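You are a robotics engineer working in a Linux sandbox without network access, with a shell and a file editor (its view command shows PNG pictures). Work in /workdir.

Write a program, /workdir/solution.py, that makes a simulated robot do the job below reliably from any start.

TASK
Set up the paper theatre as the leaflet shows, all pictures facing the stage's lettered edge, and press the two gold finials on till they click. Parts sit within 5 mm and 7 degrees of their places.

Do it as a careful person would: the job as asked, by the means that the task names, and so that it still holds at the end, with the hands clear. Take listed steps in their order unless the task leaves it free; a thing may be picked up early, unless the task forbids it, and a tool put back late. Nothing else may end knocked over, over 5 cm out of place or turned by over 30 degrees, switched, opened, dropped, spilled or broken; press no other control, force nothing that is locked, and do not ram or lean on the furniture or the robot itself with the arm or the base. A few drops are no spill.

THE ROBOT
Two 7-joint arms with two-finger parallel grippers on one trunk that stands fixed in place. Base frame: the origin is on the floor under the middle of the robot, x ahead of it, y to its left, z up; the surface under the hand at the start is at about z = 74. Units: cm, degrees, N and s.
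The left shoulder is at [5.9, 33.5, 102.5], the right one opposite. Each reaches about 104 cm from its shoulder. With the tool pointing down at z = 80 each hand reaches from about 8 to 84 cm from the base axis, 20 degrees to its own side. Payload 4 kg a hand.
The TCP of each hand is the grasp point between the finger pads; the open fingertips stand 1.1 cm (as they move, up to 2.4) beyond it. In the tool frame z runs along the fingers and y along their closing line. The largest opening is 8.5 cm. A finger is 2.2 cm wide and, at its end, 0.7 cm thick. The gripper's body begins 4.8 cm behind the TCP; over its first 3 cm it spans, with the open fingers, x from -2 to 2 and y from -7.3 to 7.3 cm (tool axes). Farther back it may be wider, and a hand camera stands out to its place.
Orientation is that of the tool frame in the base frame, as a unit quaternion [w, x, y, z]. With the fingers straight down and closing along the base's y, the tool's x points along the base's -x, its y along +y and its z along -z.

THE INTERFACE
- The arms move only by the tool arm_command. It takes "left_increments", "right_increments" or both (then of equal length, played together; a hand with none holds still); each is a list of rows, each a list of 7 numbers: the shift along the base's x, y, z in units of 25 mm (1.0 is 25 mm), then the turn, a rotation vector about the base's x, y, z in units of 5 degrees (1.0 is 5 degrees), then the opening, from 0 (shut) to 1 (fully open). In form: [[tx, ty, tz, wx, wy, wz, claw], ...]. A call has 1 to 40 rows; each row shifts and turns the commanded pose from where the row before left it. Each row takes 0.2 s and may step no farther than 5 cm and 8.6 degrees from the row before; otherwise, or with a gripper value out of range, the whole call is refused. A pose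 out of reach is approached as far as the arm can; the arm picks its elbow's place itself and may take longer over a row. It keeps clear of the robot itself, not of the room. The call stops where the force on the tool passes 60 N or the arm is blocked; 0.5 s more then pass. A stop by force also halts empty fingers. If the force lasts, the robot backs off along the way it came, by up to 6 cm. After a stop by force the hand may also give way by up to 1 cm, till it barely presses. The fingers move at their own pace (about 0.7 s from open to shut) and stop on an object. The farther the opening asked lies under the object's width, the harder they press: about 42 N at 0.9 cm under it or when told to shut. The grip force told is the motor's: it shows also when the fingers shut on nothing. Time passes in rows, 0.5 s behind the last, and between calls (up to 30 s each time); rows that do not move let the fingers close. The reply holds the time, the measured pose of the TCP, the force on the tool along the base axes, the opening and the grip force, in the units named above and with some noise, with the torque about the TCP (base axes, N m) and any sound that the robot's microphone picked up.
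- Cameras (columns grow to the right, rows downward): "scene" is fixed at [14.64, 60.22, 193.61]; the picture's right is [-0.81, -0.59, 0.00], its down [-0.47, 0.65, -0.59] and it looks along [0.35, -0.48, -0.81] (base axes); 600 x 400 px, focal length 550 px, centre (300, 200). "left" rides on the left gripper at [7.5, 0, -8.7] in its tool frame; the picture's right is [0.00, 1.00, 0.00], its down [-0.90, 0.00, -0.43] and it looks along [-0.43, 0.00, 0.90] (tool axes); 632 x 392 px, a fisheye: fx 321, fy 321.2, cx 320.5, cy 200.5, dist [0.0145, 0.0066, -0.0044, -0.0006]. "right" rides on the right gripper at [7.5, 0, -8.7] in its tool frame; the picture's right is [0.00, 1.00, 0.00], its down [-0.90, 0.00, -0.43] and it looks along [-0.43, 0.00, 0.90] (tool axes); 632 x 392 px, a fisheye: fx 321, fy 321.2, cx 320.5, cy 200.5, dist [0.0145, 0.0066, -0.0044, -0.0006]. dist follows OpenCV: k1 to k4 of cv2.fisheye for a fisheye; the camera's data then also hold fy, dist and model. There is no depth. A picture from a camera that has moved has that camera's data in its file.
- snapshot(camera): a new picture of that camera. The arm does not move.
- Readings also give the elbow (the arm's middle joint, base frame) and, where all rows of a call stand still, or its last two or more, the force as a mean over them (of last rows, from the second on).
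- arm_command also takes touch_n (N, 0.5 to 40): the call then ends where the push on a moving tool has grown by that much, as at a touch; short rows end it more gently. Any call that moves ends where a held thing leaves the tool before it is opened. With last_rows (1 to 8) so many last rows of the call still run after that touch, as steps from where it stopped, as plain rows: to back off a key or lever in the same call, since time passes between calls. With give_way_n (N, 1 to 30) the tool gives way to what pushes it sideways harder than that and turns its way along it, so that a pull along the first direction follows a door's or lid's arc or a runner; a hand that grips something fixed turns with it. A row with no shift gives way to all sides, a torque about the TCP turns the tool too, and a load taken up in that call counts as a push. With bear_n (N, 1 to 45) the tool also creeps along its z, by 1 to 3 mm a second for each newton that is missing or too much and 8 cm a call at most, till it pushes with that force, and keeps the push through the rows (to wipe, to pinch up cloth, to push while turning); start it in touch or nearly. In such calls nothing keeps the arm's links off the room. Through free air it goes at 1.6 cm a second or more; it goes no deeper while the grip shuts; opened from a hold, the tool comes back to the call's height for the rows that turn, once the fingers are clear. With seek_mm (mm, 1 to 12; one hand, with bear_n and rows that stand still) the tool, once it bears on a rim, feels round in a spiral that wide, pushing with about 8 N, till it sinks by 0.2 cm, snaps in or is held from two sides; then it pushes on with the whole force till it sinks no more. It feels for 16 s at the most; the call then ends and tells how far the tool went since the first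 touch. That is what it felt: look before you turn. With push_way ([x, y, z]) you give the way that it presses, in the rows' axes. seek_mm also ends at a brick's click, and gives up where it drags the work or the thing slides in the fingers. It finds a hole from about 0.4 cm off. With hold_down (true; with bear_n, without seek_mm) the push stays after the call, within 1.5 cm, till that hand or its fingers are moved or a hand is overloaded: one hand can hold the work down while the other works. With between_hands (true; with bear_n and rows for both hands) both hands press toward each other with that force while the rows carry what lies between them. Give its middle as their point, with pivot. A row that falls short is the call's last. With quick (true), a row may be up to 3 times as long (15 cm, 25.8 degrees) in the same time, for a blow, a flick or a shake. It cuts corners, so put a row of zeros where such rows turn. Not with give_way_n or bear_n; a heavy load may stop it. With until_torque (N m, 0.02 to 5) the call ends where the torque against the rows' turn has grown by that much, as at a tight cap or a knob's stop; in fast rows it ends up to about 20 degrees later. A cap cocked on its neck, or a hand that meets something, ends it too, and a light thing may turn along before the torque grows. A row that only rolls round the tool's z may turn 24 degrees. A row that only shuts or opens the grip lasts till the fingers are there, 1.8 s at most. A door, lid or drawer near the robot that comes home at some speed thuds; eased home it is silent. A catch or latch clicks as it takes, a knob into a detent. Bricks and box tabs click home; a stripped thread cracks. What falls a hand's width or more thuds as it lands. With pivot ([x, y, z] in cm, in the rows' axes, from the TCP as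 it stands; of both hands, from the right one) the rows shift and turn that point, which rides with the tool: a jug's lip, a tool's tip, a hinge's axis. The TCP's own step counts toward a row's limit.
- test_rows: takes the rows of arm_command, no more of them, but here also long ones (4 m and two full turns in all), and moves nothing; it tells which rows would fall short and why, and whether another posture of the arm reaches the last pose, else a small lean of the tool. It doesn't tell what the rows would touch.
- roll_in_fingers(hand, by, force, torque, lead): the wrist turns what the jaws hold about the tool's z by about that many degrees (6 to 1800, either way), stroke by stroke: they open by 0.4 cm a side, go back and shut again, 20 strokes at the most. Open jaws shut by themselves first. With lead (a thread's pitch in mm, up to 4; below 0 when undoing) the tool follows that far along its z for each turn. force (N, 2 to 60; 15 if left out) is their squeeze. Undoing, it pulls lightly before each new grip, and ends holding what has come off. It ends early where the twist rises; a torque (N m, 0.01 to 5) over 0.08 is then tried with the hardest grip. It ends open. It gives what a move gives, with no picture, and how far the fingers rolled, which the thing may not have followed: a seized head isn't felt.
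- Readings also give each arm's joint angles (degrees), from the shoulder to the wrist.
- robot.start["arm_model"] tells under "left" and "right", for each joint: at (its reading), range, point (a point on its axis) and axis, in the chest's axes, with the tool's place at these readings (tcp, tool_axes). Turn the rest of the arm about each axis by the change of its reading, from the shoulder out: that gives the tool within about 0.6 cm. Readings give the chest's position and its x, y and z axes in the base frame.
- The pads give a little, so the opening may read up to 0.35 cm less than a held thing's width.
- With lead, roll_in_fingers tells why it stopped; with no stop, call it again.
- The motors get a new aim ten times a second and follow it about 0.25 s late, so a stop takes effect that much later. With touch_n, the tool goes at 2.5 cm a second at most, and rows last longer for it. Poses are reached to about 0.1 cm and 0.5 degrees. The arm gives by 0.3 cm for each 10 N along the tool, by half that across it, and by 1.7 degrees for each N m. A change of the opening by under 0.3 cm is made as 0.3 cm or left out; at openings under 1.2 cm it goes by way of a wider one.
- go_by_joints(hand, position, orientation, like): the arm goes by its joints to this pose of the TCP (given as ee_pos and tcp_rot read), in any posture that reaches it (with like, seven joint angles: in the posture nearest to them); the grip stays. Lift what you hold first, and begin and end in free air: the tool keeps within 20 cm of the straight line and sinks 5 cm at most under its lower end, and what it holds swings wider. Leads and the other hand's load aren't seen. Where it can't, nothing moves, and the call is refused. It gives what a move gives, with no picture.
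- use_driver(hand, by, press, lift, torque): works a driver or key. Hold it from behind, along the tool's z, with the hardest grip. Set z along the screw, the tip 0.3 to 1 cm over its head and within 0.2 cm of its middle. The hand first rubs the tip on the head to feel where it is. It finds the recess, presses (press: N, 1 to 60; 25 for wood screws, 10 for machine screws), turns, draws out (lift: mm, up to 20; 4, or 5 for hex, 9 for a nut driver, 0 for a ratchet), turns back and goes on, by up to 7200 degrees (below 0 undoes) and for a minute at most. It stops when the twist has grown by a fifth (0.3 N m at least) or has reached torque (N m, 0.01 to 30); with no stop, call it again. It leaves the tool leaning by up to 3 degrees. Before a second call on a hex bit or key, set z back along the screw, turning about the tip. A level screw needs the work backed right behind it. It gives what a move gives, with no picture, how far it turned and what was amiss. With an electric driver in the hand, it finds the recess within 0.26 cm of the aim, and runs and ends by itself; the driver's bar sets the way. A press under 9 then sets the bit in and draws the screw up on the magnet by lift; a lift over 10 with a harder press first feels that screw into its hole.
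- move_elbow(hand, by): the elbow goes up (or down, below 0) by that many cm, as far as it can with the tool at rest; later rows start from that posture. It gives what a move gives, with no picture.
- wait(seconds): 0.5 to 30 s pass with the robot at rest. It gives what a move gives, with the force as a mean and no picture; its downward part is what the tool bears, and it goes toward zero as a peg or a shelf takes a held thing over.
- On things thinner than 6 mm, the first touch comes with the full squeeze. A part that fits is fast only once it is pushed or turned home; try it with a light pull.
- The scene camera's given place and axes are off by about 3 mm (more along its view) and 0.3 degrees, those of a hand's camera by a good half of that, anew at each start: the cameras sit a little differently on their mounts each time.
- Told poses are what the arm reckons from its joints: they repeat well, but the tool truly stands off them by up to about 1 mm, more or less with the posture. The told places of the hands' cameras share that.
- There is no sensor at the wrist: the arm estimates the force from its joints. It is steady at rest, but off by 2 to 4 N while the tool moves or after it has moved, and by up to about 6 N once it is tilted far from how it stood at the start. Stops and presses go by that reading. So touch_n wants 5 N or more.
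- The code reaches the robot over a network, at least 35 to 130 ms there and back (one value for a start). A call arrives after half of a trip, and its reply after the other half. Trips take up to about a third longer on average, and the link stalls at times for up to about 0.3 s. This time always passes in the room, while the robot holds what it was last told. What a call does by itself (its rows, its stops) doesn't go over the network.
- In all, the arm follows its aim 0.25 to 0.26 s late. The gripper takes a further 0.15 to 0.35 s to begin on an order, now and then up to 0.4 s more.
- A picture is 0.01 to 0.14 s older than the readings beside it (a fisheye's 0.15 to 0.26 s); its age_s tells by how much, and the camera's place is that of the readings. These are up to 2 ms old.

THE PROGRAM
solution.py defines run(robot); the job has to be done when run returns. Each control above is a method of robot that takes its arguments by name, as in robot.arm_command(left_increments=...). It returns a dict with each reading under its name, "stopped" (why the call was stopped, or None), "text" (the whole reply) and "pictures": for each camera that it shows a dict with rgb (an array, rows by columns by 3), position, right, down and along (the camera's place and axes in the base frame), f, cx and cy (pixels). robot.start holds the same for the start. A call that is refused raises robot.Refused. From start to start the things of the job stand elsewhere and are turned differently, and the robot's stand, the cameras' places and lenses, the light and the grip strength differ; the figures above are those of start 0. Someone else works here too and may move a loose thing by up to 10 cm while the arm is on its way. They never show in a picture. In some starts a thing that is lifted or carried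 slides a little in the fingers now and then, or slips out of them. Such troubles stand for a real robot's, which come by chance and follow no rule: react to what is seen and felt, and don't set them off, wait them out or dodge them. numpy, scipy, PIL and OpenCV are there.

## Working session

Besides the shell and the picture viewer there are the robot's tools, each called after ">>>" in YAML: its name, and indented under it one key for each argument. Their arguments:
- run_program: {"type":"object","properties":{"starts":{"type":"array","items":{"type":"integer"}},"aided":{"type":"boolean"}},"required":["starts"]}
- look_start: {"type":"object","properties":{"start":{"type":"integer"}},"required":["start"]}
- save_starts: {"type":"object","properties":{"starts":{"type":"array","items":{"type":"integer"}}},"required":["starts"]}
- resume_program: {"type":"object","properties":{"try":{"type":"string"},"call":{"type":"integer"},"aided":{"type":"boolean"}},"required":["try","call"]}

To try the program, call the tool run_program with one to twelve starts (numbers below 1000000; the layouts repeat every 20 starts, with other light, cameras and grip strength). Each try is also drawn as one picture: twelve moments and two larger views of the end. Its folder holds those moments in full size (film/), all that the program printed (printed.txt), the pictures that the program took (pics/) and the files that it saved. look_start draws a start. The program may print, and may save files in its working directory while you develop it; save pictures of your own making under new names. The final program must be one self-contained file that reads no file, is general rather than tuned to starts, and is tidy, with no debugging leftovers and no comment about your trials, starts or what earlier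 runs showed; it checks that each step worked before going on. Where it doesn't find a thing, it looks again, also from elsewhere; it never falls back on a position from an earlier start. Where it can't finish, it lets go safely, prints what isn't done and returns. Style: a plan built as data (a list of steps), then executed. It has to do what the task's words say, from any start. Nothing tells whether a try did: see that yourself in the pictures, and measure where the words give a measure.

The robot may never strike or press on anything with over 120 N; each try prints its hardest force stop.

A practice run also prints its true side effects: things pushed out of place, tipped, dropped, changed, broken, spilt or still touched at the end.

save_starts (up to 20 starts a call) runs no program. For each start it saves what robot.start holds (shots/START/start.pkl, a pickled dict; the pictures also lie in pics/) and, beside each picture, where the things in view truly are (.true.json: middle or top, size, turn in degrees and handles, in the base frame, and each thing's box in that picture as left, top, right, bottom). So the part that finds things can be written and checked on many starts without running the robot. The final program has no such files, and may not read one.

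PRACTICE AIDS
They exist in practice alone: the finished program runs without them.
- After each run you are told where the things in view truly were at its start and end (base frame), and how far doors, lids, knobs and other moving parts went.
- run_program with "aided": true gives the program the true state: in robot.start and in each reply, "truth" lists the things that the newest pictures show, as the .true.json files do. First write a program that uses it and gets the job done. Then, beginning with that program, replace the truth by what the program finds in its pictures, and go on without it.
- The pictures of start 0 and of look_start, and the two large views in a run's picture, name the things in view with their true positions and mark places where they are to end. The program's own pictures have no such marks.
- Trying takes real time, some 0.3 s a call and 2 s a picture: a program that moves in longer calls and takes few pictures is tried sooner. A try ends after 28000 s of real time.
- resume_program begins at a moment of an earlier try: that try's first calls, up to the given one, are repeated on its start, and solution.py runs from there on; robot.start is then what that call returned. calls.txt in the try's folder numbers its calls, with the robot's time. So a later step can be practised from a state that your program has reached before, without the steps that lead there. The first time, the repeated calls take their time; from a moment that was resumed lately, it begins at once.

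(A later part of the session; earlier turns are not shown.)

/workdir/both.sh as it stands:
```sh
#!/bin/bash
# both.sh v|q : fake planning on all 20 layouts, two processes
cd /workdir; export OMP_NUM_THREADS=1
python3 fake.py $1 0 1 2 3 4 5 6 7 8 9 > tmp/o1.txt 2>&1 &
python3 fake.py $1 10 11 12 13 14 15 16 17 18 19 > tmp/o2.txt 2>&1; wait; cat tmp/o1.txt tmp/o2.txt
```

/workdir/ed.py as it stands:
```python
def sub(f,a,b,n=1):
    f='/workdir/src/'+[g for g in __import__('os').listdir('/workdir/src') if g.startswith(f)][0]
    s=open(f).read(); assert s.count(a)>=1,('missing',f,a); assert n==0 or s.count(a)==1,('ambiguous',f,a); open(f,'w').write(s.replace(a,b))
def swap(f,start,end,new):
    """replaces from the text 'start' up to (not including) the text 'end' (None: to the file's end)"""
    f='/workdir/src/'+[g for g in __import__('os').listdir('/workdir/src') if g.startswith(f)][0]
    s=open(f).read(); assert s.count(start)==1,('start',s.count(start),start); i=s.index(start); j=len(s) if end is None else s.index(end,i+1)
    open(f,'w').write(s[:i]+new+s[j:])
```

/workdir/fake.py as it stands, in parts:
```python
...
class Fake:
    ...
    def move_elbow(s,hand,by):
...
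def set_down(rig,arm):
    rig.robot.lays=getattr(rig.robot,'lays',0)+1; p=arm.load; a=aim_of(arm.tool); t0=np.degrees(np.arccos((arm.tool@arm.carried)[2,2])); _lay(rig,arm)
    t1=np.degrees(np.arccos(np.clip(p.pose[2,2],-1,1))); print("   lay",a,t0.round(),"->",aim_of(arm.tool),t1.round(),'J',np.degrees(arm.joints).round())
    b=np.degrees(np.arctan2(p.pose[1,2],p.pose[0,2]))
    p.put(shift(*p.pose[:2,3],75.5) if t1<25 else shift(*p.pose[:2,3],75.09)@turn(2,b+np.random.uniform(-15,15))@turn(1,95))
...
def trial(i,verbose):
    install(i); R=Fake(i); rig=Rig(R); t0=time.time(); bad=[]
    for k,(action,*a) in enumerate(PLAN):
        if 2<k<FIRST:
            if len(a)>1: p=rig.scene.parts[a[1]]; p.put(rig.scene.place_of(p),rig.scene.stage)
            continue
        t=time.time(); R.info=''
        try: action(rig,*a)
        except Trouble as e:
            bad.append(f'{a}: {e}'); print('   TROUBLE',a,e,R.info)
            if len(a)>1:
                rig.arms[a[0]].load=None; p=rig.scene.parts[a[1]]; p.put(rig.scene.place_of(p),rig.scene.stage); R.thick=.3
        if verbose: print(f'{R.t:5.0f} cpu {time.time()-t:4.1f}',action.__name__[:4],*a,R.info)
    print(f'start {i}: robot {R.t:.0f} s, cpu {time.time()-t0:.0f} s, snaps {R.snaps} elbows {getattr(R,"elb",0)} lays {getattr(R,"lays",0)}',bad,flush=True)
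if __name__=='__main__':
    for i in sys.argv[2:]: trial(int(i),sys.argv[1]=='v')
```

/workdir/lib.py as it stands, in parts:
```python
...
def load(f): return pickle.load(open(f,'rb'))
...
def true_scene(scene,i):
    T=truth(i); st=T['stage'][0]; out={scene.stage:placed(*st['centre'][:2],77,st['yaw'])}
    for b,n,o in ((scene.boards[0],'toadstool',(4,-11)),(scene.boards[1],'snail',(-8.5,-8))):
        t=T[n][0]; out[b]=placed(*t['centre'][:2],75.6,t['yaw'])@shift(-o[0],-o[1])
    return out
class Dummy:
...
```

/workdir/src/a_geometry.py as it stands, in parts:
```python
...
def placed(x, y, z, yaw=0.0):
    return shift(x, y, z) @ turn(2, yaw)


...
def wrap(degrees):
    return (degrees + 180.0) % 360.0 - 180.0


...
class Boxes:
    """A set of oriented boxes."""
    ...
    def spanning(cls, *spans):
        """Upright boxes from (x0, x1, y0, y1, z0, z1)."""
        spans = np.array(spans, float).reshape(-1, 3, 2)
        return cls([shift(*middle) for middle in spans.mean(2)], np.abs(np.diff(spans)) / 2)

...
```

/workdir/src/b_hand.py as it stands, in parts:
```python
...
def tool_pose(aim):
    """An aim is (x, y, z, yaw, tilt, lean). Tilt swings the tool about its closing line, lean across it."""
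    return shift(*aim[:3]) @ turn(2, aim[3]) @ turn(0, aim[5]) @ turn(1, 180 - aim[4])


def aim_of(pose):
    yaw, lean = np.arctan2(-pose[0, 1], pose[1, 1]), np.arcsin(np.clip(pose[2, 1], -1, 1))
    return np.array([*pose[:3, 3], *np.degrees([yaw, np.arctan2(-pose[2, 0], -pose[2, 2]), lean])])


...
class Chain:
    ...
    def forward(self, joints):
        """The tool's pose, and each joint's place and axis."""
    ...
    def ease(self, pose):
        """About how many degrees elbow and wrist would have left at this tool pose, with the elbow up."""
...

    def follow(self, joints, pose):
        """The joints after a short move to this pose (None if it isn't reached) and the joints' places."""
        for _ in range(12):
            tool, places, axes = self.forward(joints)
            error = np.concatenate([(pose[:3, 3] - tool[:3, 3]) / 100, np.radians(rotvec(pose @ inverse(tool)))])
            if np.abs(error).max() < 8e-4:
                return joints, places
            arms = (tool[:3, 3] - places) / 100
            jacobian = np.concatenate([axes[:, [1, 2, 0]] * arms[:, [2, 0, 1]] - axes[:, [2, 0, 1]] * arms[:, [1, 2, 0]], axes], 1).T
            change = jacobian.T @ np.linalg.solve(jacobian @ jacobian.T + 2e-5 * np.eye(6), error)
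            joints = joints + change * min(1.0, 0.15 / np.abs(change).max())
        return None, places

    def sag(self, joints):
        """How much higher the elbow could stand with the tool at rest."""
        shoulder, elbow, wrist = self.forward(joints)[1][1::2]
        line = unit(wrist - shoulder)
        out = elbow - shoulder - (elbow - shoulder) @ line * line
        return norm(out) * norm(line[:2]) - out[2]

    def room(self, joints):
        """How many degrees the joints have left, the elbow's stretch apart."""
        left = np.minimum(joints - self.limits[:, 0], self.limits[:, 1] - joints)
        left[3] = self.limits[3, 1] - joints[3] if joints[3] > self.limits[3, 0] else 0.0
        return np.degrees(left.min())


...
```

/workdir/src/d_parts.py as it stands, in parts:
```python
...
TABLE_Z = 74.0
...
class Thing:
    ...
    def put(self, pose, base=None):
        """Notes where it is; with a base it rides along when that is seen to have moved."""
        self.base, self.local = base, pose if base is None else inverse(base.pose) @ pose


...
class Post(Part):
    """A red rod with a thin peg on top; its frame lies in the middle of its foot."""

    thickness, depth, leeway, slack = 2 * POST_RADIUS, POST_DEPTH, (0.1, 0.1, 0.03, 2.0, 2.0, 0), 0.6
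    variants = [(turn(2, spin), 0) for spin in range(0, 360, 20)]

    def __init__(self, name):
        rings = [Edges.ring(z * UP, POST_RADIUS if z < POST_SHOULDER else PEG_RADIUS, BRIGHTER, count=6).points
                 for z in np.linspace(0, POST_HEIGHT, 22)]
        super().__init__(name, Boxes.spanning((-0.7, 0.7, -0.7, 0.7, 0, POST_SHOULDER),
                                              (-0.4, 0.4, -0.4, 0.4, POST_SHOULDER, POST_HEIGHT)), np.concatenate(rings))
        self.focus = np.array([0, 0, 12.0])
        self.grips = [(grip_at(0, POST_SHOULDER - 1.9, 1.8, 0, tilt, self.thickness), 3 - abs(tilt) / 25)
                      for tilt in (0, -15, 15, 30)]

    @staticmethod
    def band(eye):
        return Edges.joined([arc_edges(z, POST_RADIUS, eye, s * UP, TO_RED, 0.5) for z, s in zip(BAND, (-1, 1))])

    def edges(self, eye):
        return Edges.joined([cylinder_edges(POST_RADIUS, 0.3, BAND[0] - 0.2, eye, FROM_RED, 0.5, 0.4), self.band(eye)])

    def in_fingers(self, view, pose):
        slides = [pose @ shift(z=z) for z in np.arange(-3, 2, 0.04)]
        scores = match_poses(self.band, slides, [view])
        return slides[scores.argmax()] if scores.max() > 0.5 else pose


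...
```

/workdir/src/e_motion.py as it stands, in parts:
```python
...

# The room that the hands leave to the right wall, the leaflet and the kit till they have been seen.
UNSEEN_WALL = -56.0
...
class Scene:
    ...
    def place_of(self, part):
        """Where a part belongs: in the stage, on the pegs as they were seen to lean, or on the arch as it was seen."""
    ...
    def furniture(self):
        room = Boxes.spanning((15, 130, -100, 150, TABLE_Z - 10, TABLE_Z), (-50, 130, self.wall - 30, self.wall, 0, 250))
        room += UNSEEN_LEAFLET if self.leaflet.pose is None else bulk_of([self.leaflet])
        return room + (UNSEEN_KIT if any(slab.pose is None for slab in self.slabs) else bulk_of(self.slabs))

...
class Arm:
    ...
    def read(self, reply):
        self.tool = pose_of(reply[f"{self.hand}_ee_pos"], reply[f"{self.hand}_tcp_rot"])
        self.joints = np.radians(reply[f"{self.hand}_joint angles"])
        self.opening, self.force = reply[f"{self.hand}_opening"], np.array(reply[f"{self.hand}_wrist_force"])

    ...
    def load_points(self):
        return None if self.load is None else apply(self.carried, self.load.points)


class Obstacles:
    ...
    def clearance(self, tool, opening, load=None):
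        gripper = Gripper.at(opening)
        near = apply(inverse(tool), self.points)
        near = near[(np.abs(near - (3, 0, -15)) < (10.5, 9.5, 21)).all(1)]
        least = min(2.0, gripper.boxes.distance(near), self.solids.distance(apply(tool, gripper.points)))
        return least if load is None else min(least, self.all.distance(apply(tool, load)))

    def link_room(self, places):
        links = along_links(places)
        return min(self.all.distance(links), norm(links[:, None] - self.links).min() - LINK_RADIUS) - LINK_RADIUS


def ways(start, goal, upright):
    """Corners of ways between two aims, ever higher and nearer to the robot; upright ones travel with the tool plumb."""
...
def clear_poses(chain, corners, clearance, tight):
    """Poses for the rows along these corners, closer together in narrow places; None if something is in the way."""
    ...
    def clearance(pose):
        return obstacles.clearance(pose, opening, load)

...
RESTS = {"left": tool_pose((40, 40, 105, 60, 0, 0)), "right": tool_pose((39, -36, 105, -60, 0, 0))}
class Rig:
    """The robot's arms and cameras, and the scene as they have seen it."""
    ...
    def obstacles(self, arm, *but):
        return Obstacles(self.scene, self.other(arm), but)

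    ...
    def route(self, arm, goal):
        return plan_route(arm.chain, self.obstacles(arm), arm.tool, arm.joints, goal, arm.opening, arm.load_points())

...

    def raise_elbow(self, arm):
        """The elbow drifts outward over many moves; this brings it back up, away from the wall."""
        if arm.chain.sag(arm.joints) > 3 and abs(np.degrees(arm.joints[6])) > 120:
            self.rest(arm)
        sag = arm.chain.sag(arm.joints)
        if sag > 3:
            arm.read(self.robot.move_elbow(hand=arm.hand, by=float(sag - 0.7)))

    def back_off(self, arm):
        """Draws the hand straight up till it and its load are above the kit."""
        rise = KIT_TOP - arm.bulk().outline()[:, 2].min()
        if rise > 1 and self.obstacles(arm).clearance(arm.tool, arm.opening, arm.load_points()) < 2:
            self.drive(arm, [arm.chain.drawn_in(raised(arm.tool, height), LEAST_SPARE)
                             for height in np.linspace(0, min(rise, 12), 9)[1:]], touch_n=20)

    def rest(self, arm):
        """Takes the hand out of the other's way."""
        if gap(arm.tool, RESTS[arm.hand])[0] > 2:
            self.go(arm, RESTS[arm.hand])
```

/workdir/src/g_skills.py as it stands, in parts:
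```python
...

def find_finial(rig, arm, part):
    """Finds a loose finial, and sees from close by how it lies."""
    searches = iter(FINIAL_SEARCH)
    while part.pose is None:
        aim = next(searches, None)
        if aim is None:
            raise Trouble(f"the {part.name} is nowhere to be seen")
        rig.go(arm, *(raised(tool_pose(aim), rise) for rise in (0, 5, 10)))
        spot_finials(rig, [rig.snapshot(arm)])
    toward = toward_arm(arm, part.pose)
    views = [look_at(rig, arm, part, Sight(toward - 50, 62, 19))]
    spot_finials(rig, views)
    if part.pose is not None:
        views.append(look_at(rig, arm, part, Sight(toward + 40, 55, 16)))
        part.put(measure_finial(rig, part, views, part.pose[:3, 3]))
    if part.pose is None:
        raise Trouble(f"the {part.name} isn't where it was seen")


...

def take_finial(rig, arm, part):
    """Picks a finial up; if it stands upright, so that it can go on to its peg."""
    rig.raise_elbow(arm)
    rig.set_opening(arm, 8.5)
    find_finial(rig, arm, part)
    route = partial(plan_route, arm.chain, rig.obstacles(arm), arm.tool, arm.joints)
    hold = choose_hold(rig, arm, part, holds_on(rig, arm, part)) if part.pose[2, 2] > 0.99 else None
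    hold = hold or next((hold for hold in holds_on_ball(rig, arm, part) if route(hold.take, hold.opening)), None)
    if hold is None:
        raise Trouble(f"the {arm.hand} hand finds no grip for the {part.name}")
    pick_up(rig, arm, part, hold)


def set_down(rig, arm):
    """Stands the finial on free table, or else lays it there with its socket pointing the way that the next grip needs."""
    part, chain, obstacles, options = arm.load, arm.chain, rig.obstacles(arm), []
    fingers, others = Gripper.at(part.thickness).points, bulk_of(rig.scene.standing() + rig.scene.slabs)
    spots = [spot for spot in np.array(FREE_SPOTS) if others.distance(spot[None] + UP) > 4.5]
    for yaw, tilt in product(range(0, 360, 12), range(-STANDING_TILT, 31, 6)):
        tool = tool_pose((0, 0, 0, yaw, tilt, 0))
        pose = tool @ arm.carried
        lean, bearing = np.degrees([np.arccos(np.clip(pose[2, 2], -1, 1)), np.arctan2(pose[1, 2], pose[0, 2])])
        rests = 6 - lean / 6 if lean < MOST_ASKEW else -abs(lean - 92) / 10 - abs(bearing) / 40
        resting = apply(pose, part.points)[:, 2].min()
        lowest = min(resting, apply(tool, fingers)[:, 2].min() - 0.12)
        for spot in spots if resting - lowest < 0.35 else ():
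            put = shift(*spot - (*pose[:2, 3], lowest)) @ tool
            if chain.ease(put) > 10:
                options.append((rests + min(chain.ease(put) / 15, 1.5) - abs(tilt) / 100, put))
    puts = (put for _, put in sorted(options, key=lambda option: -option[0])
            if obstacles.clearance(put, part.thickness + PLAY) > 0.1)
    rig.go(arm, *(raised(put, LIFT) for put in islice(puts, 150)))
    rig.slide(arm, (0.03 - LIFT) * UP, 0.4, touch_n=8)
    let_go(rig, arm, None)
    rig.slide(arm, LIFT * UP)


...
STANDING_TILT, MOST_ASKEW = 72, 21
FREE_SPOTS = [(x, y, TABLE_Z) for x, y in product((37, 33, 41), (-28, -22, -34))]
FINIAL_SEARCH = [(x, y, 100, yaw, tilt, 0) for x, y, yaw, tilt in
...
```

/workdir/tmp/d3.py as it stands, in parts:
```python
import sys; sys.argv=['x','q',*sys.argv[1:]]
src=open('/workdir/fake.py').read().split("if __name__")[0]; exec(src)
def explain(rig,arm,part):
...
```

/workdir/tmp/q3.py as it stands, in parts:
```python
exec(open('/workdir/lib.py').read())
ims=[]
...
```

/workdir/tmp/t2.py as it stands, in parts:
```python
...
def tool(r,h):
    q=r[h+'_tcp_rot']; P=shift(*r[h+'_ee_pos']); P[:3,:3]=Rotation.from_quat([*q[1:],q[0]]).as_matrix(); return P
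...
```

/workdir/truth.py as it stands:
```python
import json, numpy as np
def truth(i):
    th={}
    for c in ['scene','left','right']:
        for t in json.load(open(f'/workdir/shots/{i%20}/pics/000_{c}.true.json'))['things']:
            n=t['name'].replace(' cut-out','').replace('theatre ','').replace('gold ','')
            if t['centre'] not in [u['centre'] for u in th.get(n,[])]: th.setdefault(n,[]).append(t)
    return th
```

View /workdir/tmp/a.png

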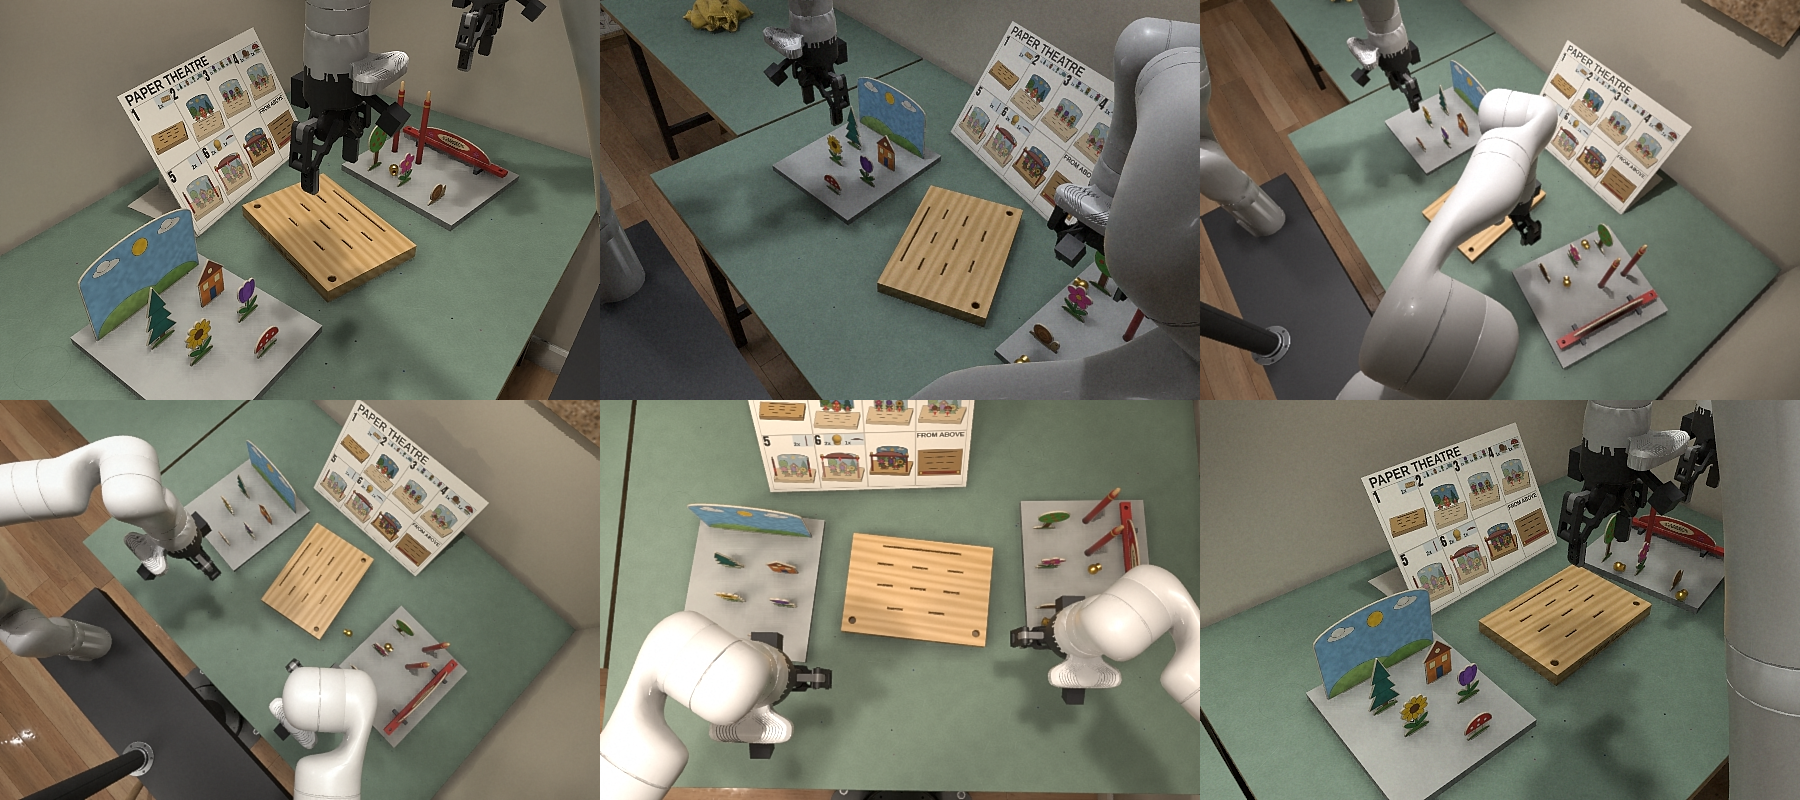

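```bash
cd /workdir && cat > tmp/e.py <<'E'
from ed import *
sub('e','''        room = Boxes.spanning((15, 130, -100, 150, TABLE_Z - 10, TABLE_Z), (-50, 130, self.wall - 30, self.wall, 0, 250))
''','''        room = TABLE_AND_MAST + Boxes.spanning((-50, 130, self.wall - 30, self.wall, 0, 250))
''')
sub('e','''# The room that the hands leave to''','''TABLE_AND_MAST = Boxes.spanning((-20, 130, -100, 150, TABLE_Z - 10, TABLE_Z), (-15, 6, -5, 5, 0, 250))

# The room that the hands leave to''')
sub('e','''abs(np.degrees(arm.joints[6])) > 120:''','''abs(np.degrees(arm.joints[6])) > 120 and self.route(arm, RESTS[arm.hand]):''')
sub('g','''        rests = 6 - lean / 6 if lean < MOST_ASKEW else -abs(lean - 92) / 10 - abs(bearing) / 40
''','''        rests = 9 - lean / 6 if lean < MOST_ASKEW else -abs(lean - 92) / 10 - abs(bearing) / 40
        rests -= max(-tilt - 30, 0) * max(abs(wrap(yaw)) - 25, 0) / 500
''')
sub('g','''product((37, 33, 41), (-28, -22, -34))''','''product((36, 32, 40), (-28, -22, -34, -40))''')
E
PYTHONPATH=$PYTHONPATH:/workdir python3 tmp/e.py; time FIRST=16 ./both.sh v > tmp/all.txt; grep -E "^start|TROUBLE|Error" tmp/all.txt | cut -c1-200; grep -E "   lay" tmp/all.txt | sed 's/.*\] \([0-9.]*\) ->/\1/' | cut -c1-130
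```

```text
start 0: robot 241 s, cpu 26 s, snaps 33 elbows 0 lays 4 []
start 1: robot 183 s, cpu 18 s, snaps 27 elbows 1 lays 2 []
start 2: robot 155 s, cpu 11 s, snaps 27 elbows 0 lays 2 []
start 3: robot 162 s, cpu 9 s, snaps 27 elbows 0 lays 2 []
start 4: robot 272 s, cpu 133 s, snaps 33 elbows 1 lays 4 []
start 5: robot 170 s, cpu 12 s, snaps 27 elbows 0 lays 2 []
start 6: robot 197 s, cpu 12 s, snaps 27 elbows 0 lays 2 []
start 7: robot 203 s, cpu 23 s, snaps 30 elbows 0 lays 3 []
start 8: robot 144 s, cpu 8 s, snaps 24 elbows 0 lays 1 []
start 9: robot 189 s, cpu 16 s, snaps 27 elbows 0 lays 2 []
start 10: robot 172 s, cpu 12 s, snaps 27 elbows 1 lays 2 []
start 11: robot 225 s, cpu 40 s, snaps 30 elbows 1 lays 3 []
start 12: robot 180 s, cpu 13 s, snaps 27 elbows 0 lays 2 []
start 13: robot 169 s, cpu 19 s, snaps 27 elbows 0 lays 2 []
start 14: robot 197 s, cpu 26 s, snaps 30 elbows 1 lays 3 []
start 15: robot 207 s, cpu 13 s, snaps 30 elbows 0 lays 3 []
start 16: robot 156 s, cpu 12 s, snaps 27 elbows 0 lays 2 []
start 17: robot 170 s, cpu 16 s, snaps 27 elbows 1 lays 2 []
start 18: robot 291 s, cpu 106 s, snaps 33 elbows 1 lays 4 []
start 19: robot 176 s, cpu 14 s, snaps 27 elbows 0 lays 2 []
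95.0 [ 33.5 -22.7  78.1 -24.  -72.   -0. ] 7.0 J [-27.  85. -51.  80.  13.  94. 132.]
160.0 [ 33.5 -33.3  77.9  24.  -72.    0. ] 97.0 J [  32.   78.   38.   79.  -10.  100. -146.]
95.0 [ 39.7 -21.5  78.7 -60.   18.    0. ] 93.0 J [ 56.  37.  31. 125.   0.  22.  89.]
95.0 [ 33.6 -22.   78.5  -0.  -60.   -0. ] 3.0 J [  3.  66. -15.  81.  -1.  92. 164.]
95.0 [ 33.6 -28.   78.5  -0.  -60.   -0. ] 3.0 J [  32.   75.   51.   85.  -32.  104. -147.]
80.0 [ 33.5 -22.7  78.1 -24.  -72.   -0. ] 0.0 J [-17.  76. -28.  80.  -4.  93. 150.]
95.0 [ 33.5 -22.7  78.2 -24.  -72.    0. ] 15.0 J [-21.  79. -36.  80.   2.  93. 144.]
95.0 [ 33.5 -22.7  78.1 -24.  -72.    0. ] 7.0 J [-25.  82. -44.  80.   8.  93. 137.]
95.0 [ 33.5 -22.7  78.2 -24.  -72.    0. ] 15.0 J [-22.  80. -39.  80.   4.  93. 141.]
95.0 [ 33.5 -22.7  78.2 -24.  -72.   -0. ] 11.0 J [-27.  85. -49.  80.  11.  94. 133.]
95.0 [ 33.6 -28.   78.5   0.  -60.    0. ] 3.0 J [  30.   73.   47.   85.  -30.  102. -150.]
   lay [ 32.8 -28.3  79.  -20.  -30.    0. ] nan -> [ 36.8 -28.   79.   -0.  -30.    0. ] 0.0 J [  47.   70.   75.  104.  -50.   9
   lay [ 36.4 -27.8  79.1  20.  -15.   -0. ] nan -> [ 36.4 -28.   79.2   0.  -12.    0. ] 3.0 J [  56.   74.   93.  122.  -64.   8
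95.0 [ 33.4 -33.4  78.4  24.  -66.    0. ] 13.0 J [  33.   74.   39.   84.  -12.   95. -145.]
95.0 [ 33.6 -28.   78.5  -0.  -60.   -0. ] 3.0 J [-19.  76. -48.  82.  24.  98. 143.]
95.0 [ 33.6 -28.   78.5   0.  -60.    0. ] 3.0 J [  25.   69.   35.   84.  -24.   98. -158.]
95.0 [ 33.6 -28.   78.5   0.  -60.    0. ] 3.0 J [  35.   79.   58.   85.  -36.  108. -142.]
95.0 [ 33.5 -22.7  78.1 -24.  -72.   -0. ] 7.0 J [-21.  79. -36.  80.   2.  93. 143.]
128.0 [ 39.9 -35.4  78.6 -96.  -30.    0. ] 110.0 J [-45.  42. -22. 121. -26.  33. 134.]
95.0 [ 33.5 -28.7  78.1 -24.  -72.   -0. ] 7.0 J [-20.  75. -21.  79.  -3.  97. 157.]
95.0 [ 33.6 -28.   78.5   0.  -60.    0. ] 3.0 J [  36.   80.   60.   85.  -37.  109. -141.]
92.0 [ 33.5 -22.7  78.1 -24.  -72.   -0. ] 4.0 J [-25.  82. -44.  80.   7.  93. 137.]
95.0 [ 33.5 -28.7  78.2 -24.  -72.   -0. ] 15.0 J [-23.  76. -27.  79.   1.  97. 153.]
95.0 [ 33.6 -28.   78.5   0.  -60.    0. ] 3.0 J [  35.   78.   58.   85.  -36.  108. -143.]
95.0 [ 33.6 -28.   78.5  -0.  -60.    0. ] 3.0 J [  22.   68.   30.   84.  -21.   97. -162.]
95.0 [ 33.5 -22.7  78.1 -24.  -72.   -0. ] 7.0 J [-29.  88. -56.  80.  17.  95. 127.]
95.0 [ 40.  -22.   78.8   0.    0.    0. ] 95.0 J [  46.   37.   39.  124.  -42.   34. -155.]
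95.0 [ 33.6 -28.   78.5   0.  -60.    0. ] 3.0 J [  29.   72.   43.   85.  -28.  101. -153.]
95.0 [ 33.5 -39.3  78.1  24.  -72.    0. ] 7.0 J [  39.   93.   68.   82.  -25.  103. -118.]
95.0 [ 33.6 -28.   78.5  -0.  -60.   -0. ] 3.0 J [-10.  69. -27.  83.  11.  93. 158.]
95.0 [ 33.6 -28.   78.5   0.  -60.    0. ] 3.0 J [  34.   77.   55.   85.  -35.  106. -144.]
90.0 [ 33.6 -28.   78.5   0.  -60.    0. ] 2.0 J [  25.   69.   35.   84.  -24.   98. -158.]
95.0 [ 33.5 -22.7  78.2 -24.  -72.    0. ] 15.0 J [-11.  74. -17.  81. -11.  94. 158.]
95.0 [ 33.5 -22.7  78.2 -24.  -72.    0. ] 15.0 J [-16.  76. -26.  80.  -5.  93. 151.]
90.0 [ 39.6 -40.4  78.7  48.   18.    0. ] 95.0 J [ 12.  43.  57. 134. -78.  55. -28.]
95.0 [ 33.6 -28.   78.5   0.  -60.    0. ] 3.0 J [-17.  74. -43.  82.  21.  96. 147.]
95.0 [ 40.  -22.   78.8  -0.    0.   -0. ] 103.0 J [ -9.  39. -38. 122.  44.  34. 119.]
95.0 [ 33.6 -28.   78.5   0.  -60.    0. ] 3.0 J [  33.   76.   53.   85.  -33.  105. -146.]
95.0 [ 33.6 -28.   78.5  -0.  -60.   -0. ] 3.0 J [-19.  76. -47.  82.  24.  98. 144.]
95.0 [ 33.8 -34.8  77.9 -24.  -72.   -0. ] 15.0 J [-28.  78. -27.  75.   6. 102. 156.]
95.0 [ 33.6 -28.   78.5  -0.  -60.   -0. ] 3.0 J [-15.  72. -37.  83.  18.  95. 151.]
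95.0 [ 33.5 -39.3  78.1  24.  -72.    0. ] 7.0 J [  28.   79.   40.   81.   -7.   96. -142.]
95.0 [ 33.5 -39.3  78.2  24.  -72.    0. ] 15.0 J [  39.   94.   71.   82.  -27.  104. -116.]
80.0 [ 37.5 -28.   78.7   0.  -54.    0. ] 2.0 J [  34.   77.   59.   81.  -38.  107. -144.]
95.0 [ 33.6 -34.   78.5   0.  -60.    0. ] 3.0 J [  31.   83.   65.   86.  -35.  108. -132.]
0.0 [ 36.8 -28.   79.   -0.  -30.   -0. ] 0.0 J [  48.   75.   82.  104.  -53.   97. -127.]
0.0 [ 36.4 -28.   79.2   0.  -12.   -0. ] 3.0 J [  56.   72.   91.  122.  -63.   87. -117.]
95.0 [ 33.6 -28.   78.5  -0.  -60.   -0. ] 3.0 J [-12.  70. -31.  83.  14.  94. 156.]
95.0 [ 33.5 -22.7  78.1 -24.  -72.   -0. ] 7.0 J [-28.  86. -51.  80.  13.  94. 131.]
real	4m33.308s
user	9m0.397s
sys	0m0.996s
```

```bash
cd /workdir && grep -B7 -E "^start (4|18|0):" tmp/all.txt | cut -c1-250
```

```text
   37 cpu  0.4 cali left 
   lay [ 77.7 -31.7  80.3  17.6  16.   -0. ] 95.0 -> [ 33.5 -22.7  78.1 -24.  -72.   -0. ] 7.0 J [-27.  85. -51.  80.  13.  94. 132.]
  113 cpu  5.6 pres right first finial take [ 32.6 -22.   77.   -0.  -20.    0. ] grip z1.5 spare 34.4 room 0.59 | put [ 50.9   6.1  95.6 -49.  -20.    0. ] spare 8.8 room 0.56 J [ 12.  53. -47.  57.  16.  80.  83.]
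   lay [ 66.3 -52.6  78.8 -89.9   0.    0. ] 160.0 -> [ 33.5 -33.3  77.9  24.  -72.    0. ] 97.0 J [  32.   78.   38.   79.  -10.  100. -146.]
   lay [  32.3  -33.7   78.7 -136.5   16.    -0. ] 95.0 -> [ 39.7 -21.5  78.7 -60.   18.    0. ] 93.0 J [ 56.  37.  31. 125.   0.  22.  89.]
   lay [ 40.5 -22.8  78.7 122.9  32.   -0. ] 95.0 -> [ 33.6 -22.   78.5  -0.  -60.   -0. ] 3.0 J [  3.  66. -15.  81.  -1.  92. 164.]
  241 cpu 19.3 pres right second finial take [ 32.8 -22.   76.9  -0.  -30.    0. ] grip z1.4 spare 29.6 room 0.50 | put [  74.8    4.4   95.4 -154.   -30.     0. ] spare 7.4 room 0.53 J [ 40.  51.  28.  54. -27.  49.  11.]
start 0: robot 241 s, cpu 26 s, snaps 33 elbows 0 lays 4 []
--
   37 cpu  0.4 cali left 
   lay [ 53.2 -39.8  80.3 168.1  32.    0. ] 95.0 -> [ 33.6 -28.   78.5   0.  -60.    0. ] 3.0 J [  30.   73.   47.   85.  -30.  102. -150.]
   lay [ 32.8 -28.3  79.  -20.  -30.    0. ] nan -> [ 36.8 -28.   79.   -0.  -30.    0. ] 0.0 J [  47.   70.   75.  104.  -50.   91. -132.]
   lay [ 36.4 -27.8  79.1  20.  -15.   -0. ] nan -> [ 36.4 -28.   79.2   0.  -12.    0. ] 3.0 J [  56.   74.   93.  122.  -64.   89. -116.]
  190 cpu 118.2 pres right first finial take [ 36.4 -27.6  77.   45.  -20.    0. ] grip z1.5 spare 32.9 room 0.59 | put [ 52.8  14.7  95.6 162.  -20.    0. ] spare 6.4 room 0.87 J [ 51.  50.  -8.  50.  26.  76. -79.]
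   lay [  62.1  -21.7   80.3 -100.1   16.     0. ] 95.0 -> [ 33.4 -33.4  78.4  24.  -66.    0. ] 13.0 J [  33.   74.   39.   84.  -12.   95. -145.]
  272 cpu 13.6 pres right second finial take [ 32.7 -34.4  76.9 -30.  -30.    0. ] grip z1.4 spare 32.2 room 0.50 | put [  76.4    6.4   95.4 -153.   -30.    -0. ] spare 5.0 room 0.43 J [ 33.  54.  11.  45. -10.  52.   2.]
start 4: robot 272 s, cpu 133 s, snaps 33 elbows 1 lays 4 []
--
   37 cpu  0.6 cali left 
   lay [ 46.5 -29.6  78.8  54.1  24.   -0. ] 80.0 -> [ 37.5 -28.   78.7   0.  -54.    0. ] 2.0 J [  34.   77.   59.   81.  -38.  107. -144.]
  125 cpu 18.2 pres right first finial take [ 36.5 -28.3  77.  -30.  -20.    0. ] grip z1.5 spare 33.6 room 0.59 | put [ 65.5 -14.4  95.6 -61.  -20.    0. ] spare 4.4 room 0.61 J [ 10.  54.   5.  41. -22.  93. 113.]
   lay [  57.3  -29.    80.3 -144.9   32.    -0. ] 95.0 -> [ 33.6 -34.   78.5   0.  -60.    0. ] 3.0 J [  31.   83.   65.   86.  -35.  108. -132.]
   lay [ 32.8 -34.3  79.  -20.  -30.   -0. ] 0.0 -> [ 36.8 -28.   79.   -0.  -30.   -0. ] 0.0 J [  48.   75.   82.  104.  -53.   97. -127.]
   lay [ 36.4 -27.8  79.1  20.  -15.   -0. ] 0.0 -> [ 36.4 -28.   79.2   0.  -12.   -0. ] 3.0 J [  56.   72.   91.  122.  -63.   87. -117.]
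  291 cpu 86.7 pres right second finial take [ 36.3 -27.9  77.1  15.  -10.    0. ] grip z1.6 spare 36.9 room 0.70 | put [ 41.5  -6.9  95.6  14.  -10.    0. ] spare 18.7 room 0.63 J [  6.  38. -49.  84.  22.  78. 138.]
start 18: robot 291 s, cpu 106 s, snaps 33 elbows 1 lays 4 []
```

```bash
cd /workdir && cat > tmp/e.py <<'E'
from ed import *
sub('b','''            arms = (tool[:3, 3] - places) / 100
            jacobian = np.concatenate([axes[:, [1, 2, 0]] * arms[:, [2, 0, 1]] - axes[:, [2, 0, 1]] * arms[:, [1, 2, 0]], axes], 1).T
''','''            jacobian = self.jacobian(tool, places, axes)
''')
sub('b','''    def follow(self, joints, pose):''','''    @staticmethod
    def jacobian(tool, places, axes):
        arms = (tool[:3, 3] - places) / 100
        return np.concatenate([axes[:, [1, 2, 0]] * arms[:, [2, 0, 1]] - axes[:, [2, 0, 1]] * arms[:, [1, 2, 0]], axes], 1).T

    def follow(self, joints, pose):''')
sub('b','''    def room(self, joints):''','''    def headroom(self, joints):
        """How much of that sag can be taken out before a joint comes near its end."""
        start, least = self.sag(joints), min(self.room(joints), 14)
        while True:
            idle = 0.02 * np.linalg.svd(self.jacobian(*self.forward(joints)))[2][-1]
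            higher = min(joints + idle, joints - idle, key=self.sag)
            if self.sag(higher) < 0.7 or self.sag(higher) > self.sag(joints) - 0.01 or self.room(higher) < least:
                return start - self.sag(joints)
            joints = higher

    def room(self, joints):''')
swap('e','    def raise_elbow','    def back_off','''    def raise_elbow(self, arm):
        """The elbow drifts aside over many moves; this brings it back up, away from wall and mast."""
        if arm.chain.sag(arm.joints) - arm.chain.headroom(arm.joints) > 5 and self.route(arm, RESTS[arm.hand]):
            self.rest(arm)
        rise = arm.chain.headroom(arm.joints)
        if rise > 2:
            arm.read(self.robot.move_elbow(hand=arm.hand, by=float(rise)))

''')
sub('g','''    find_finial(rig, arm, part)
    route =''','''    find_finial(rig, arm, part)
    rig.raise_elbow(arm)
    route =''')
sub('g','''            take_finial(rig, arm, part)
        if askew''','''            take_finial(rig, arm, part)
        rig.raise_elbow(arm)
        if askew''')
E
PYTHONPATH=$PYTHONPATH:/workdir python3 tmp/e.py; sed -i 's/t0=np.degrees(np.arccos((arm.tool@arm.carried)\[2,2\]))/t0=np.degrees(np.arccos(np.clip((arm.tool@arm.carried)[2,2],-1,1)))/' fake.py; time SEED=1 FIRST=16 ./both.sh v > tmp/all.txt; grep -E "^start|TROUBLE|Error" tmp/all.txt | cut -c1-200
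```

```text
start 0: robot 184 s, cpu 13 s, snaps 30 elbows 1 lays 3 []
start 1: robot 182 s, cpu 30 s, snaps 27 elbows 2 lays 2 []
start 2: robot 154 s, cpu 11 s, snaps 27 elbows 1 lays 2 []
start 3: robot 174 s, cpu 10 s, snaps 27 elbows 3 lays 2 []
start 4: robot 208 s, cpu 13 s, snaps 27 elbows 5 lays 2 []
start 5: robot 164 s, cpu 11 s, snaps 27 elbows 2 lays 2 []
start 6: robot 176 s, cpu 12 s, snaps 27 elbows 1 lays 2 []
start 7: robot 193 s, cpu 16 s, snaps 30 elbows 0 lays 3 []
start 8: robot 138 s, cpu 6 s, snaps 24 elbows 1 lays 1 []
start 9: robot 226 s, cpu 13 s, snaps 30 elbows 5 lays 3 []
start 10: robot 154 s, cpu 11 s, snaps 27 elbows 1 lays 2 []
start 11: robot 213 s, cpu 14 s, snaps 30 elbows 5 lays 3 []
   TROUBLE ['right', 'first finial'] the right hand can't get a view of the first finial take [ 60.  -32.8  78.3 100.   32.    0. ] grip z0.9 spare 14.5 room 0.29 | put [ 33.6 -28.   76.5   0.  -60.  
start 12: robot 138 s, cpu 13 s, snaps 23 elbows 2 lays 2 ["['right', 'first finial']: the right hand can't get a view of the first finial"]
start 13: robot 158 s, cpu 13 s, snaps 27 elbows 2 lays 2 []
start 14: robot 246 s, cpu 32 s, snaps 30 elbows 3 lays 3 []
start 15: robot 151 s, cpu 8 s, snaps 27 elbows 1 lays 2 []
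start 16: robot 164 s, cpu 43 s, snaps 27 elbows 4 lays 2 []
start 17: robot 181 s, cpu 22 s, snaps 27 elbows 4 lays 2 []
   TROUBLE ['right', 'second finial'] the right hand has no free way take [ 55.6 -30.1  78.3  31.7  32.    0. ] grip z0.9 spare 37.3 room 0.29
start 18: robot 115 s, cpu 140 s, snaps 22 elbows 0 lays 2 ["['right', 'second finial']: the right hand has no free way"]
start 19: robot 156 s, cpu 11 s, snaps 27 elbows 1 lays 2 []
real	5m9.351s
user	7m26.844s
sys	0m0.814s
```

```bash
cd /workdir && grep -B4 -E "^start (12|18):" tmp/all.txt | cut -c1-330; cat > tmp/q4.py <<'E'
import os,sys,collections
os.environ['SEED']='1'; os.environ['FIRST']='16'
src=open('/workdir/fake.py').read().split("if __name__")[0]
src=src.replace("bad.append(f'{a}: {e}');","pickle.dump((rig.arms['right'].tool,rig.arms['right'].joints),open(f'/workdir/tmp/jam{i}.pkl','wb')); globals()['RIG']=rig; raise SystemExit;")
exec(src)
i=int(sys.argv[1])
try: trial(i,True)
except SystemExit: pass
rig=RIG; arm=rig.arms['right']; c=arm.chain; ob=rig.obstacles(arm)
print('aim',aim_of(arm.tool),'J',np.degrees(arm.joints),'room',c.room(arm.joints),'link',ob.link_room(c.forward(arm.joints)[1]),'sag',c.sag(arm.joints),c.headroom(arm.joints),'clear',ob.clearance(arm.tool,arm.opening,arm.load_points()))
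for d in ((0,0,5,0,0,0),(0,0,15,0,0,0),(0,0,15,0,-.5,0),(0,0,15,0,-1,0),(0,0,15,-40,-1,0),(0,0,15,40,-1,0)):
    a=aim_of(arm.tool); b=a+d; b[4]=a[4]*(1+d[4]); q=arm.joints
    for t in np.linspace(0,1,20):
        q,pl=c.follow(q,tool_pose(a+t*(b-a)))
    print(d,np.degrees(q),c.room(q).round(),ob.link_room(pl).round(1))
E
(OMP_NUM_THREADS=1 python3 tmp/q4.py 12 | tail -7) & (OMP_NUM_THREADS=1 python3 tmp/q4.py 18 | tail -7); wait
```

```text
   TROUBLE ['right', 'first finial'] the right hand can't get a view of the first finial take [ 60.  -32.8  78.3 100.   32.    0. ] grip z0.9 spare 14.5 room 0.29 | put [ 33.6 -28.   76.5   0.  -60.    0. ] spare 17.6 room 0.54 J [  35.   81.   58.   84.  -38.  107. -142.]
   87 cpu  9.0 pres right first finial take [ 60.  -32.8  78.3 100.   32.    0. ] grip z0.9 spare 14.5 room 0.29 | put [ 33.6 -28.   76.5   0.  -60.    0. ] spare 17.6 room 0.54 J [  35.   81.   58.   84.  -38.  107. -142.]
   lay [ 70.3 -27.   80.3   5.   16.    0. ] 95.0 -> [ 33.5 -22.7  78.1 -24.  -72.    0. ] 7.0 J [-13.  74. -21.  80.  -8.  93. 155.]
  138 cpu  3.3 pres right second finial take [ 32.6 -22.   77.   -0.  -20.    0. ] grip z1.5 spare 34.3 room 0.59 | put [ 46.3 -10.5  95.6 -37.  -20.    0. ] spare 17.3 room 0.56 J [  8.  34. -18.  81.  -8.  76. 122.]
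start 12: robot 138 s, cpu 13 s, snaps 23 elbows 2 lays 2 ["['right', 'first finial']: the right hand can't get a view of the first finial"]
--
   lay [  47.4  -28.7   78.7 -144.9   16.    -0. ] 80.0 -> [ 33.4 -28.6  78.2 -24.  -66.   -0. ] 2.0 J [-22.  71. -25.  84.   0.  91. 154.]
   95 cpu  8.1 pres right first finial take [ 32.5 -28.1  77.  -15.  -20.    0. ] grip z1.5 spare 36.4 room 0.59 | put [ 65.5 -14.4  95.6 -61.  -20.    0. ] spare 4.4 room 0.61 J [  3.  55. -18.  40.  -4.  91. 105.]
   TROUBLE ['right', 'second finial'] the right hand has no free way take [ 55.6 -30.1  78.3  31.7  32.    0. ] grip z0.9 spare 37.3 room 0.29
  115 cpu 130.7 pres right second finial take [ 55.6 -30.1  78.3  31.7  32.    0. ] grip z0.9 spare 37.3 room 0.29
start 18: robot 115 s, cpu 140 s, snaps 22 elbows 0 lays 2 ["['right', 'second finial']: the right hand has no free way"]
aim [ 28.5 -24.4  81.5 -30.  -20.   -0. ] J [-38.7  51.2 -68.5 128.   40.7  50.5  92.8] room 17.028498271928648 link 0.9950329019701911 sag 10.219686616350167 9.501216390693259 clear 2.0
(0, 0, 5, 0, 0, 0) [-43.6  46.7 -76.8 125.   33.1  58.1  96.3] 20.0 0.4
(0, 0, 15, 0, 0, 0) [-52.6  39.4 -91.1 115.7  21.4  73.9 101.1] 29.0 0.5
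(0, 0, 15, 0, -0.5, 0) [-55.7  32.2 -96.2 120.1  24.1  69.   97.7] 25.0 3.2
(0, 0, 15, 0, -1, 0) [ -60.    25.  -103.   124.5   27.2   64.3   93. ] 20.0 6.4
(0, 0, 15, -40, -1, 0) [ -69.1   13.8 -100.4  124.5   15.8   59.    70.2] 20.0 12.8
(0, 0, 15, 40, -1, 0) [ -52.4   36.3 -108.   124.6   36.3   72.2  117.7] 20.0 1.8
aim [ 55.6 -30.1  80.3  31.7  32.   -0. ] J [  13.3   40.    31.6  123.8 -101.    39.9  -47.2] room 21.16164813319861 link 16.254199353037706 sag 1.665750185912632 0.9402344887830871 clear 2.0
(0, 0, 5, 0, 0, 0) [ 14.9  32.5  33.3 122.2 -87.5  37.9 -60.6] 23.0 16.3
(0, 0, 15, 0, 0, 0) [ 22.5  20.4  41.4 115.5 -60.9  41.8 -88.9] 30.0 16.2
(0, 0, 15, 0, -0.5, 0) [  33.4   27.7   52.   101.2  -40.7   55.7 -113.2] 44.0 16.7
(0, 0, 15, 0, -1, 0) [  35.2   37.7   55.4   85.4  -31.6   73.6 -124.7] 43.0 16.2
(0, 0, 15, -40, -1, 0) [  38.5   40.9   63.6   85.5  -37.1   76.6 -160.2] 15.0 15.2
(0, 0, 15, 40, -1, 0) [ 31.2  35.1  47.1  85.2 -26.4  71.3 -89. ] 46.0 17.2
```

```bash
cd /workdir && cat > tmp/q5.py <<'E'
exec(open('/workdir/lib.py').read())
rig=Rig(Dummy(18)); arm=rig.arms['right']; c=arm.chain
arm.tool,arm.joints=load('/workdir/tmp/jam18.pkl')
for slab,p in true_scene(rig.scene,18).items(): slab.put(p)
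for p in rig.scene.parts.values():
    if p.name!='second finial': p.put(rig.scene.place_of(p),rig.scene.stage)
rig.scene.leaflet.put(placed(84,0,74,-90)); rig.scene.wall=-62.5
rig.arms['left'].tool=RESTS['left']
ob=rig.obstacles(arm)
for goal in ((33.6,-34,78.5,24,-60,0),(33.6,-40,78.5,24,-60,0),(33.6,-28,78.5,0,-60,0)):
    first,last=aim_of(arm.tool),np.array(goal,float)
    print('goal',goal,ob.clearance(tool_pose(last),2.2),c.ease(tool_pose(last)))
    for upright in (False,True):
      n=0
      for corners in ways(first,last,upright):
        poses=clear_poses(c,corners,lambda p:ob.clearance(p,2.2),.2)
        if poses is None: continue
        q=arm.joints; worst=[99,99,0]
        for p in poses:
            b=q; q,pl=c.follow(q,p)
            if q is None: break
            worst=[min(worst[0],c.room(q)),min(worst[1],ob.link_room(pl)),max(worst[2],np.degrees(abs(q[4]-b[4])))]
        print('  ',upright,len(corners),corners[1][2].round(),np.round(worst),None if q is None else np.degrees(q).round()); n+=1
        if n==3: break
E
python3 tmp/q5.py
```

```text
goal (33.6, -34, 78.5, 24, -60, 0) 2.0 27.948090817236714
   False 2 78.0 [23.  1. 17.] [  39.   75.   51.   89.  -20.   92. -135.]
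   False 6 80.0 [23.  1. 17.] [  39.   74.   51.   89.  -20.   92. -135.]
   False 6 82.0 [22.  2. 17.] [  38.   74.   51.   89.  -19.   92. -136.]
   True 6 80.0 [ 7.  1. 20.] [  39.   75.   52.   89.  -20.   92. -135.]
   True 6 82.0 [ 8.  1. 20.] [  39.   74.   51.   89.  -20.   92. -135.]
   True 6 86.0 [11.  2. 19.] [  38.   74.   50.   89.  -19.   91. -136.]
goal (33.6, -40, 78.5, 24, -60, 0) 2.0 30.022228623022976
   False 2 78.0 [24.  5. 17.] [  34.   75.   54.   90.  -18.   87. -129.]
   False 6 80.0 [24.  5. 17.] [  34.   75.   54.   91.  -18.   87. -130.]
   False 6 82.0 [22.  5. 18.] [  33.   75.   53.   90.  -17.   87. -130.]
   True 6 80.0 [ 8.  5. 20.] [  34.   76.   55.   91.  -19.   88. -129.]
   True 6 82.0 [10.  5. 20.] [  34.   76.   54.   91.  -18.   87. -129.]
   True 6 86.0 [12.  5. 19.] [  33.   75.   52.   90.  -17.   87. -131.]
goal (33.6, -28, 78.5, 0, -60, 0) 2.0 24.91361241270372
   False 2 78.0 [14.  5. 17.] [  30.   73.   47.   85.  -30.  103. -150.]
   False 6 80.0 [13.  5. 18.] [  30.   73.   47.   85.  -30.  103. -150.]
   False 6 82.0 [12.  5. 16.] [  30.   73.   47.   85.  -30.  103. -150.]
   True 6 80.0 [ 8.  5. 20.] [  30.   73.   46.   85.  -30.  102. -151.]
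   True 6 82.0 [ 9.  5. 20.] [  30.   73.   46.   85.  -30.  102. -151.]
   True 6 86.0 [10.  5. 19.] [  30.   73.   46.   85.  -30.  102. -151.]
```

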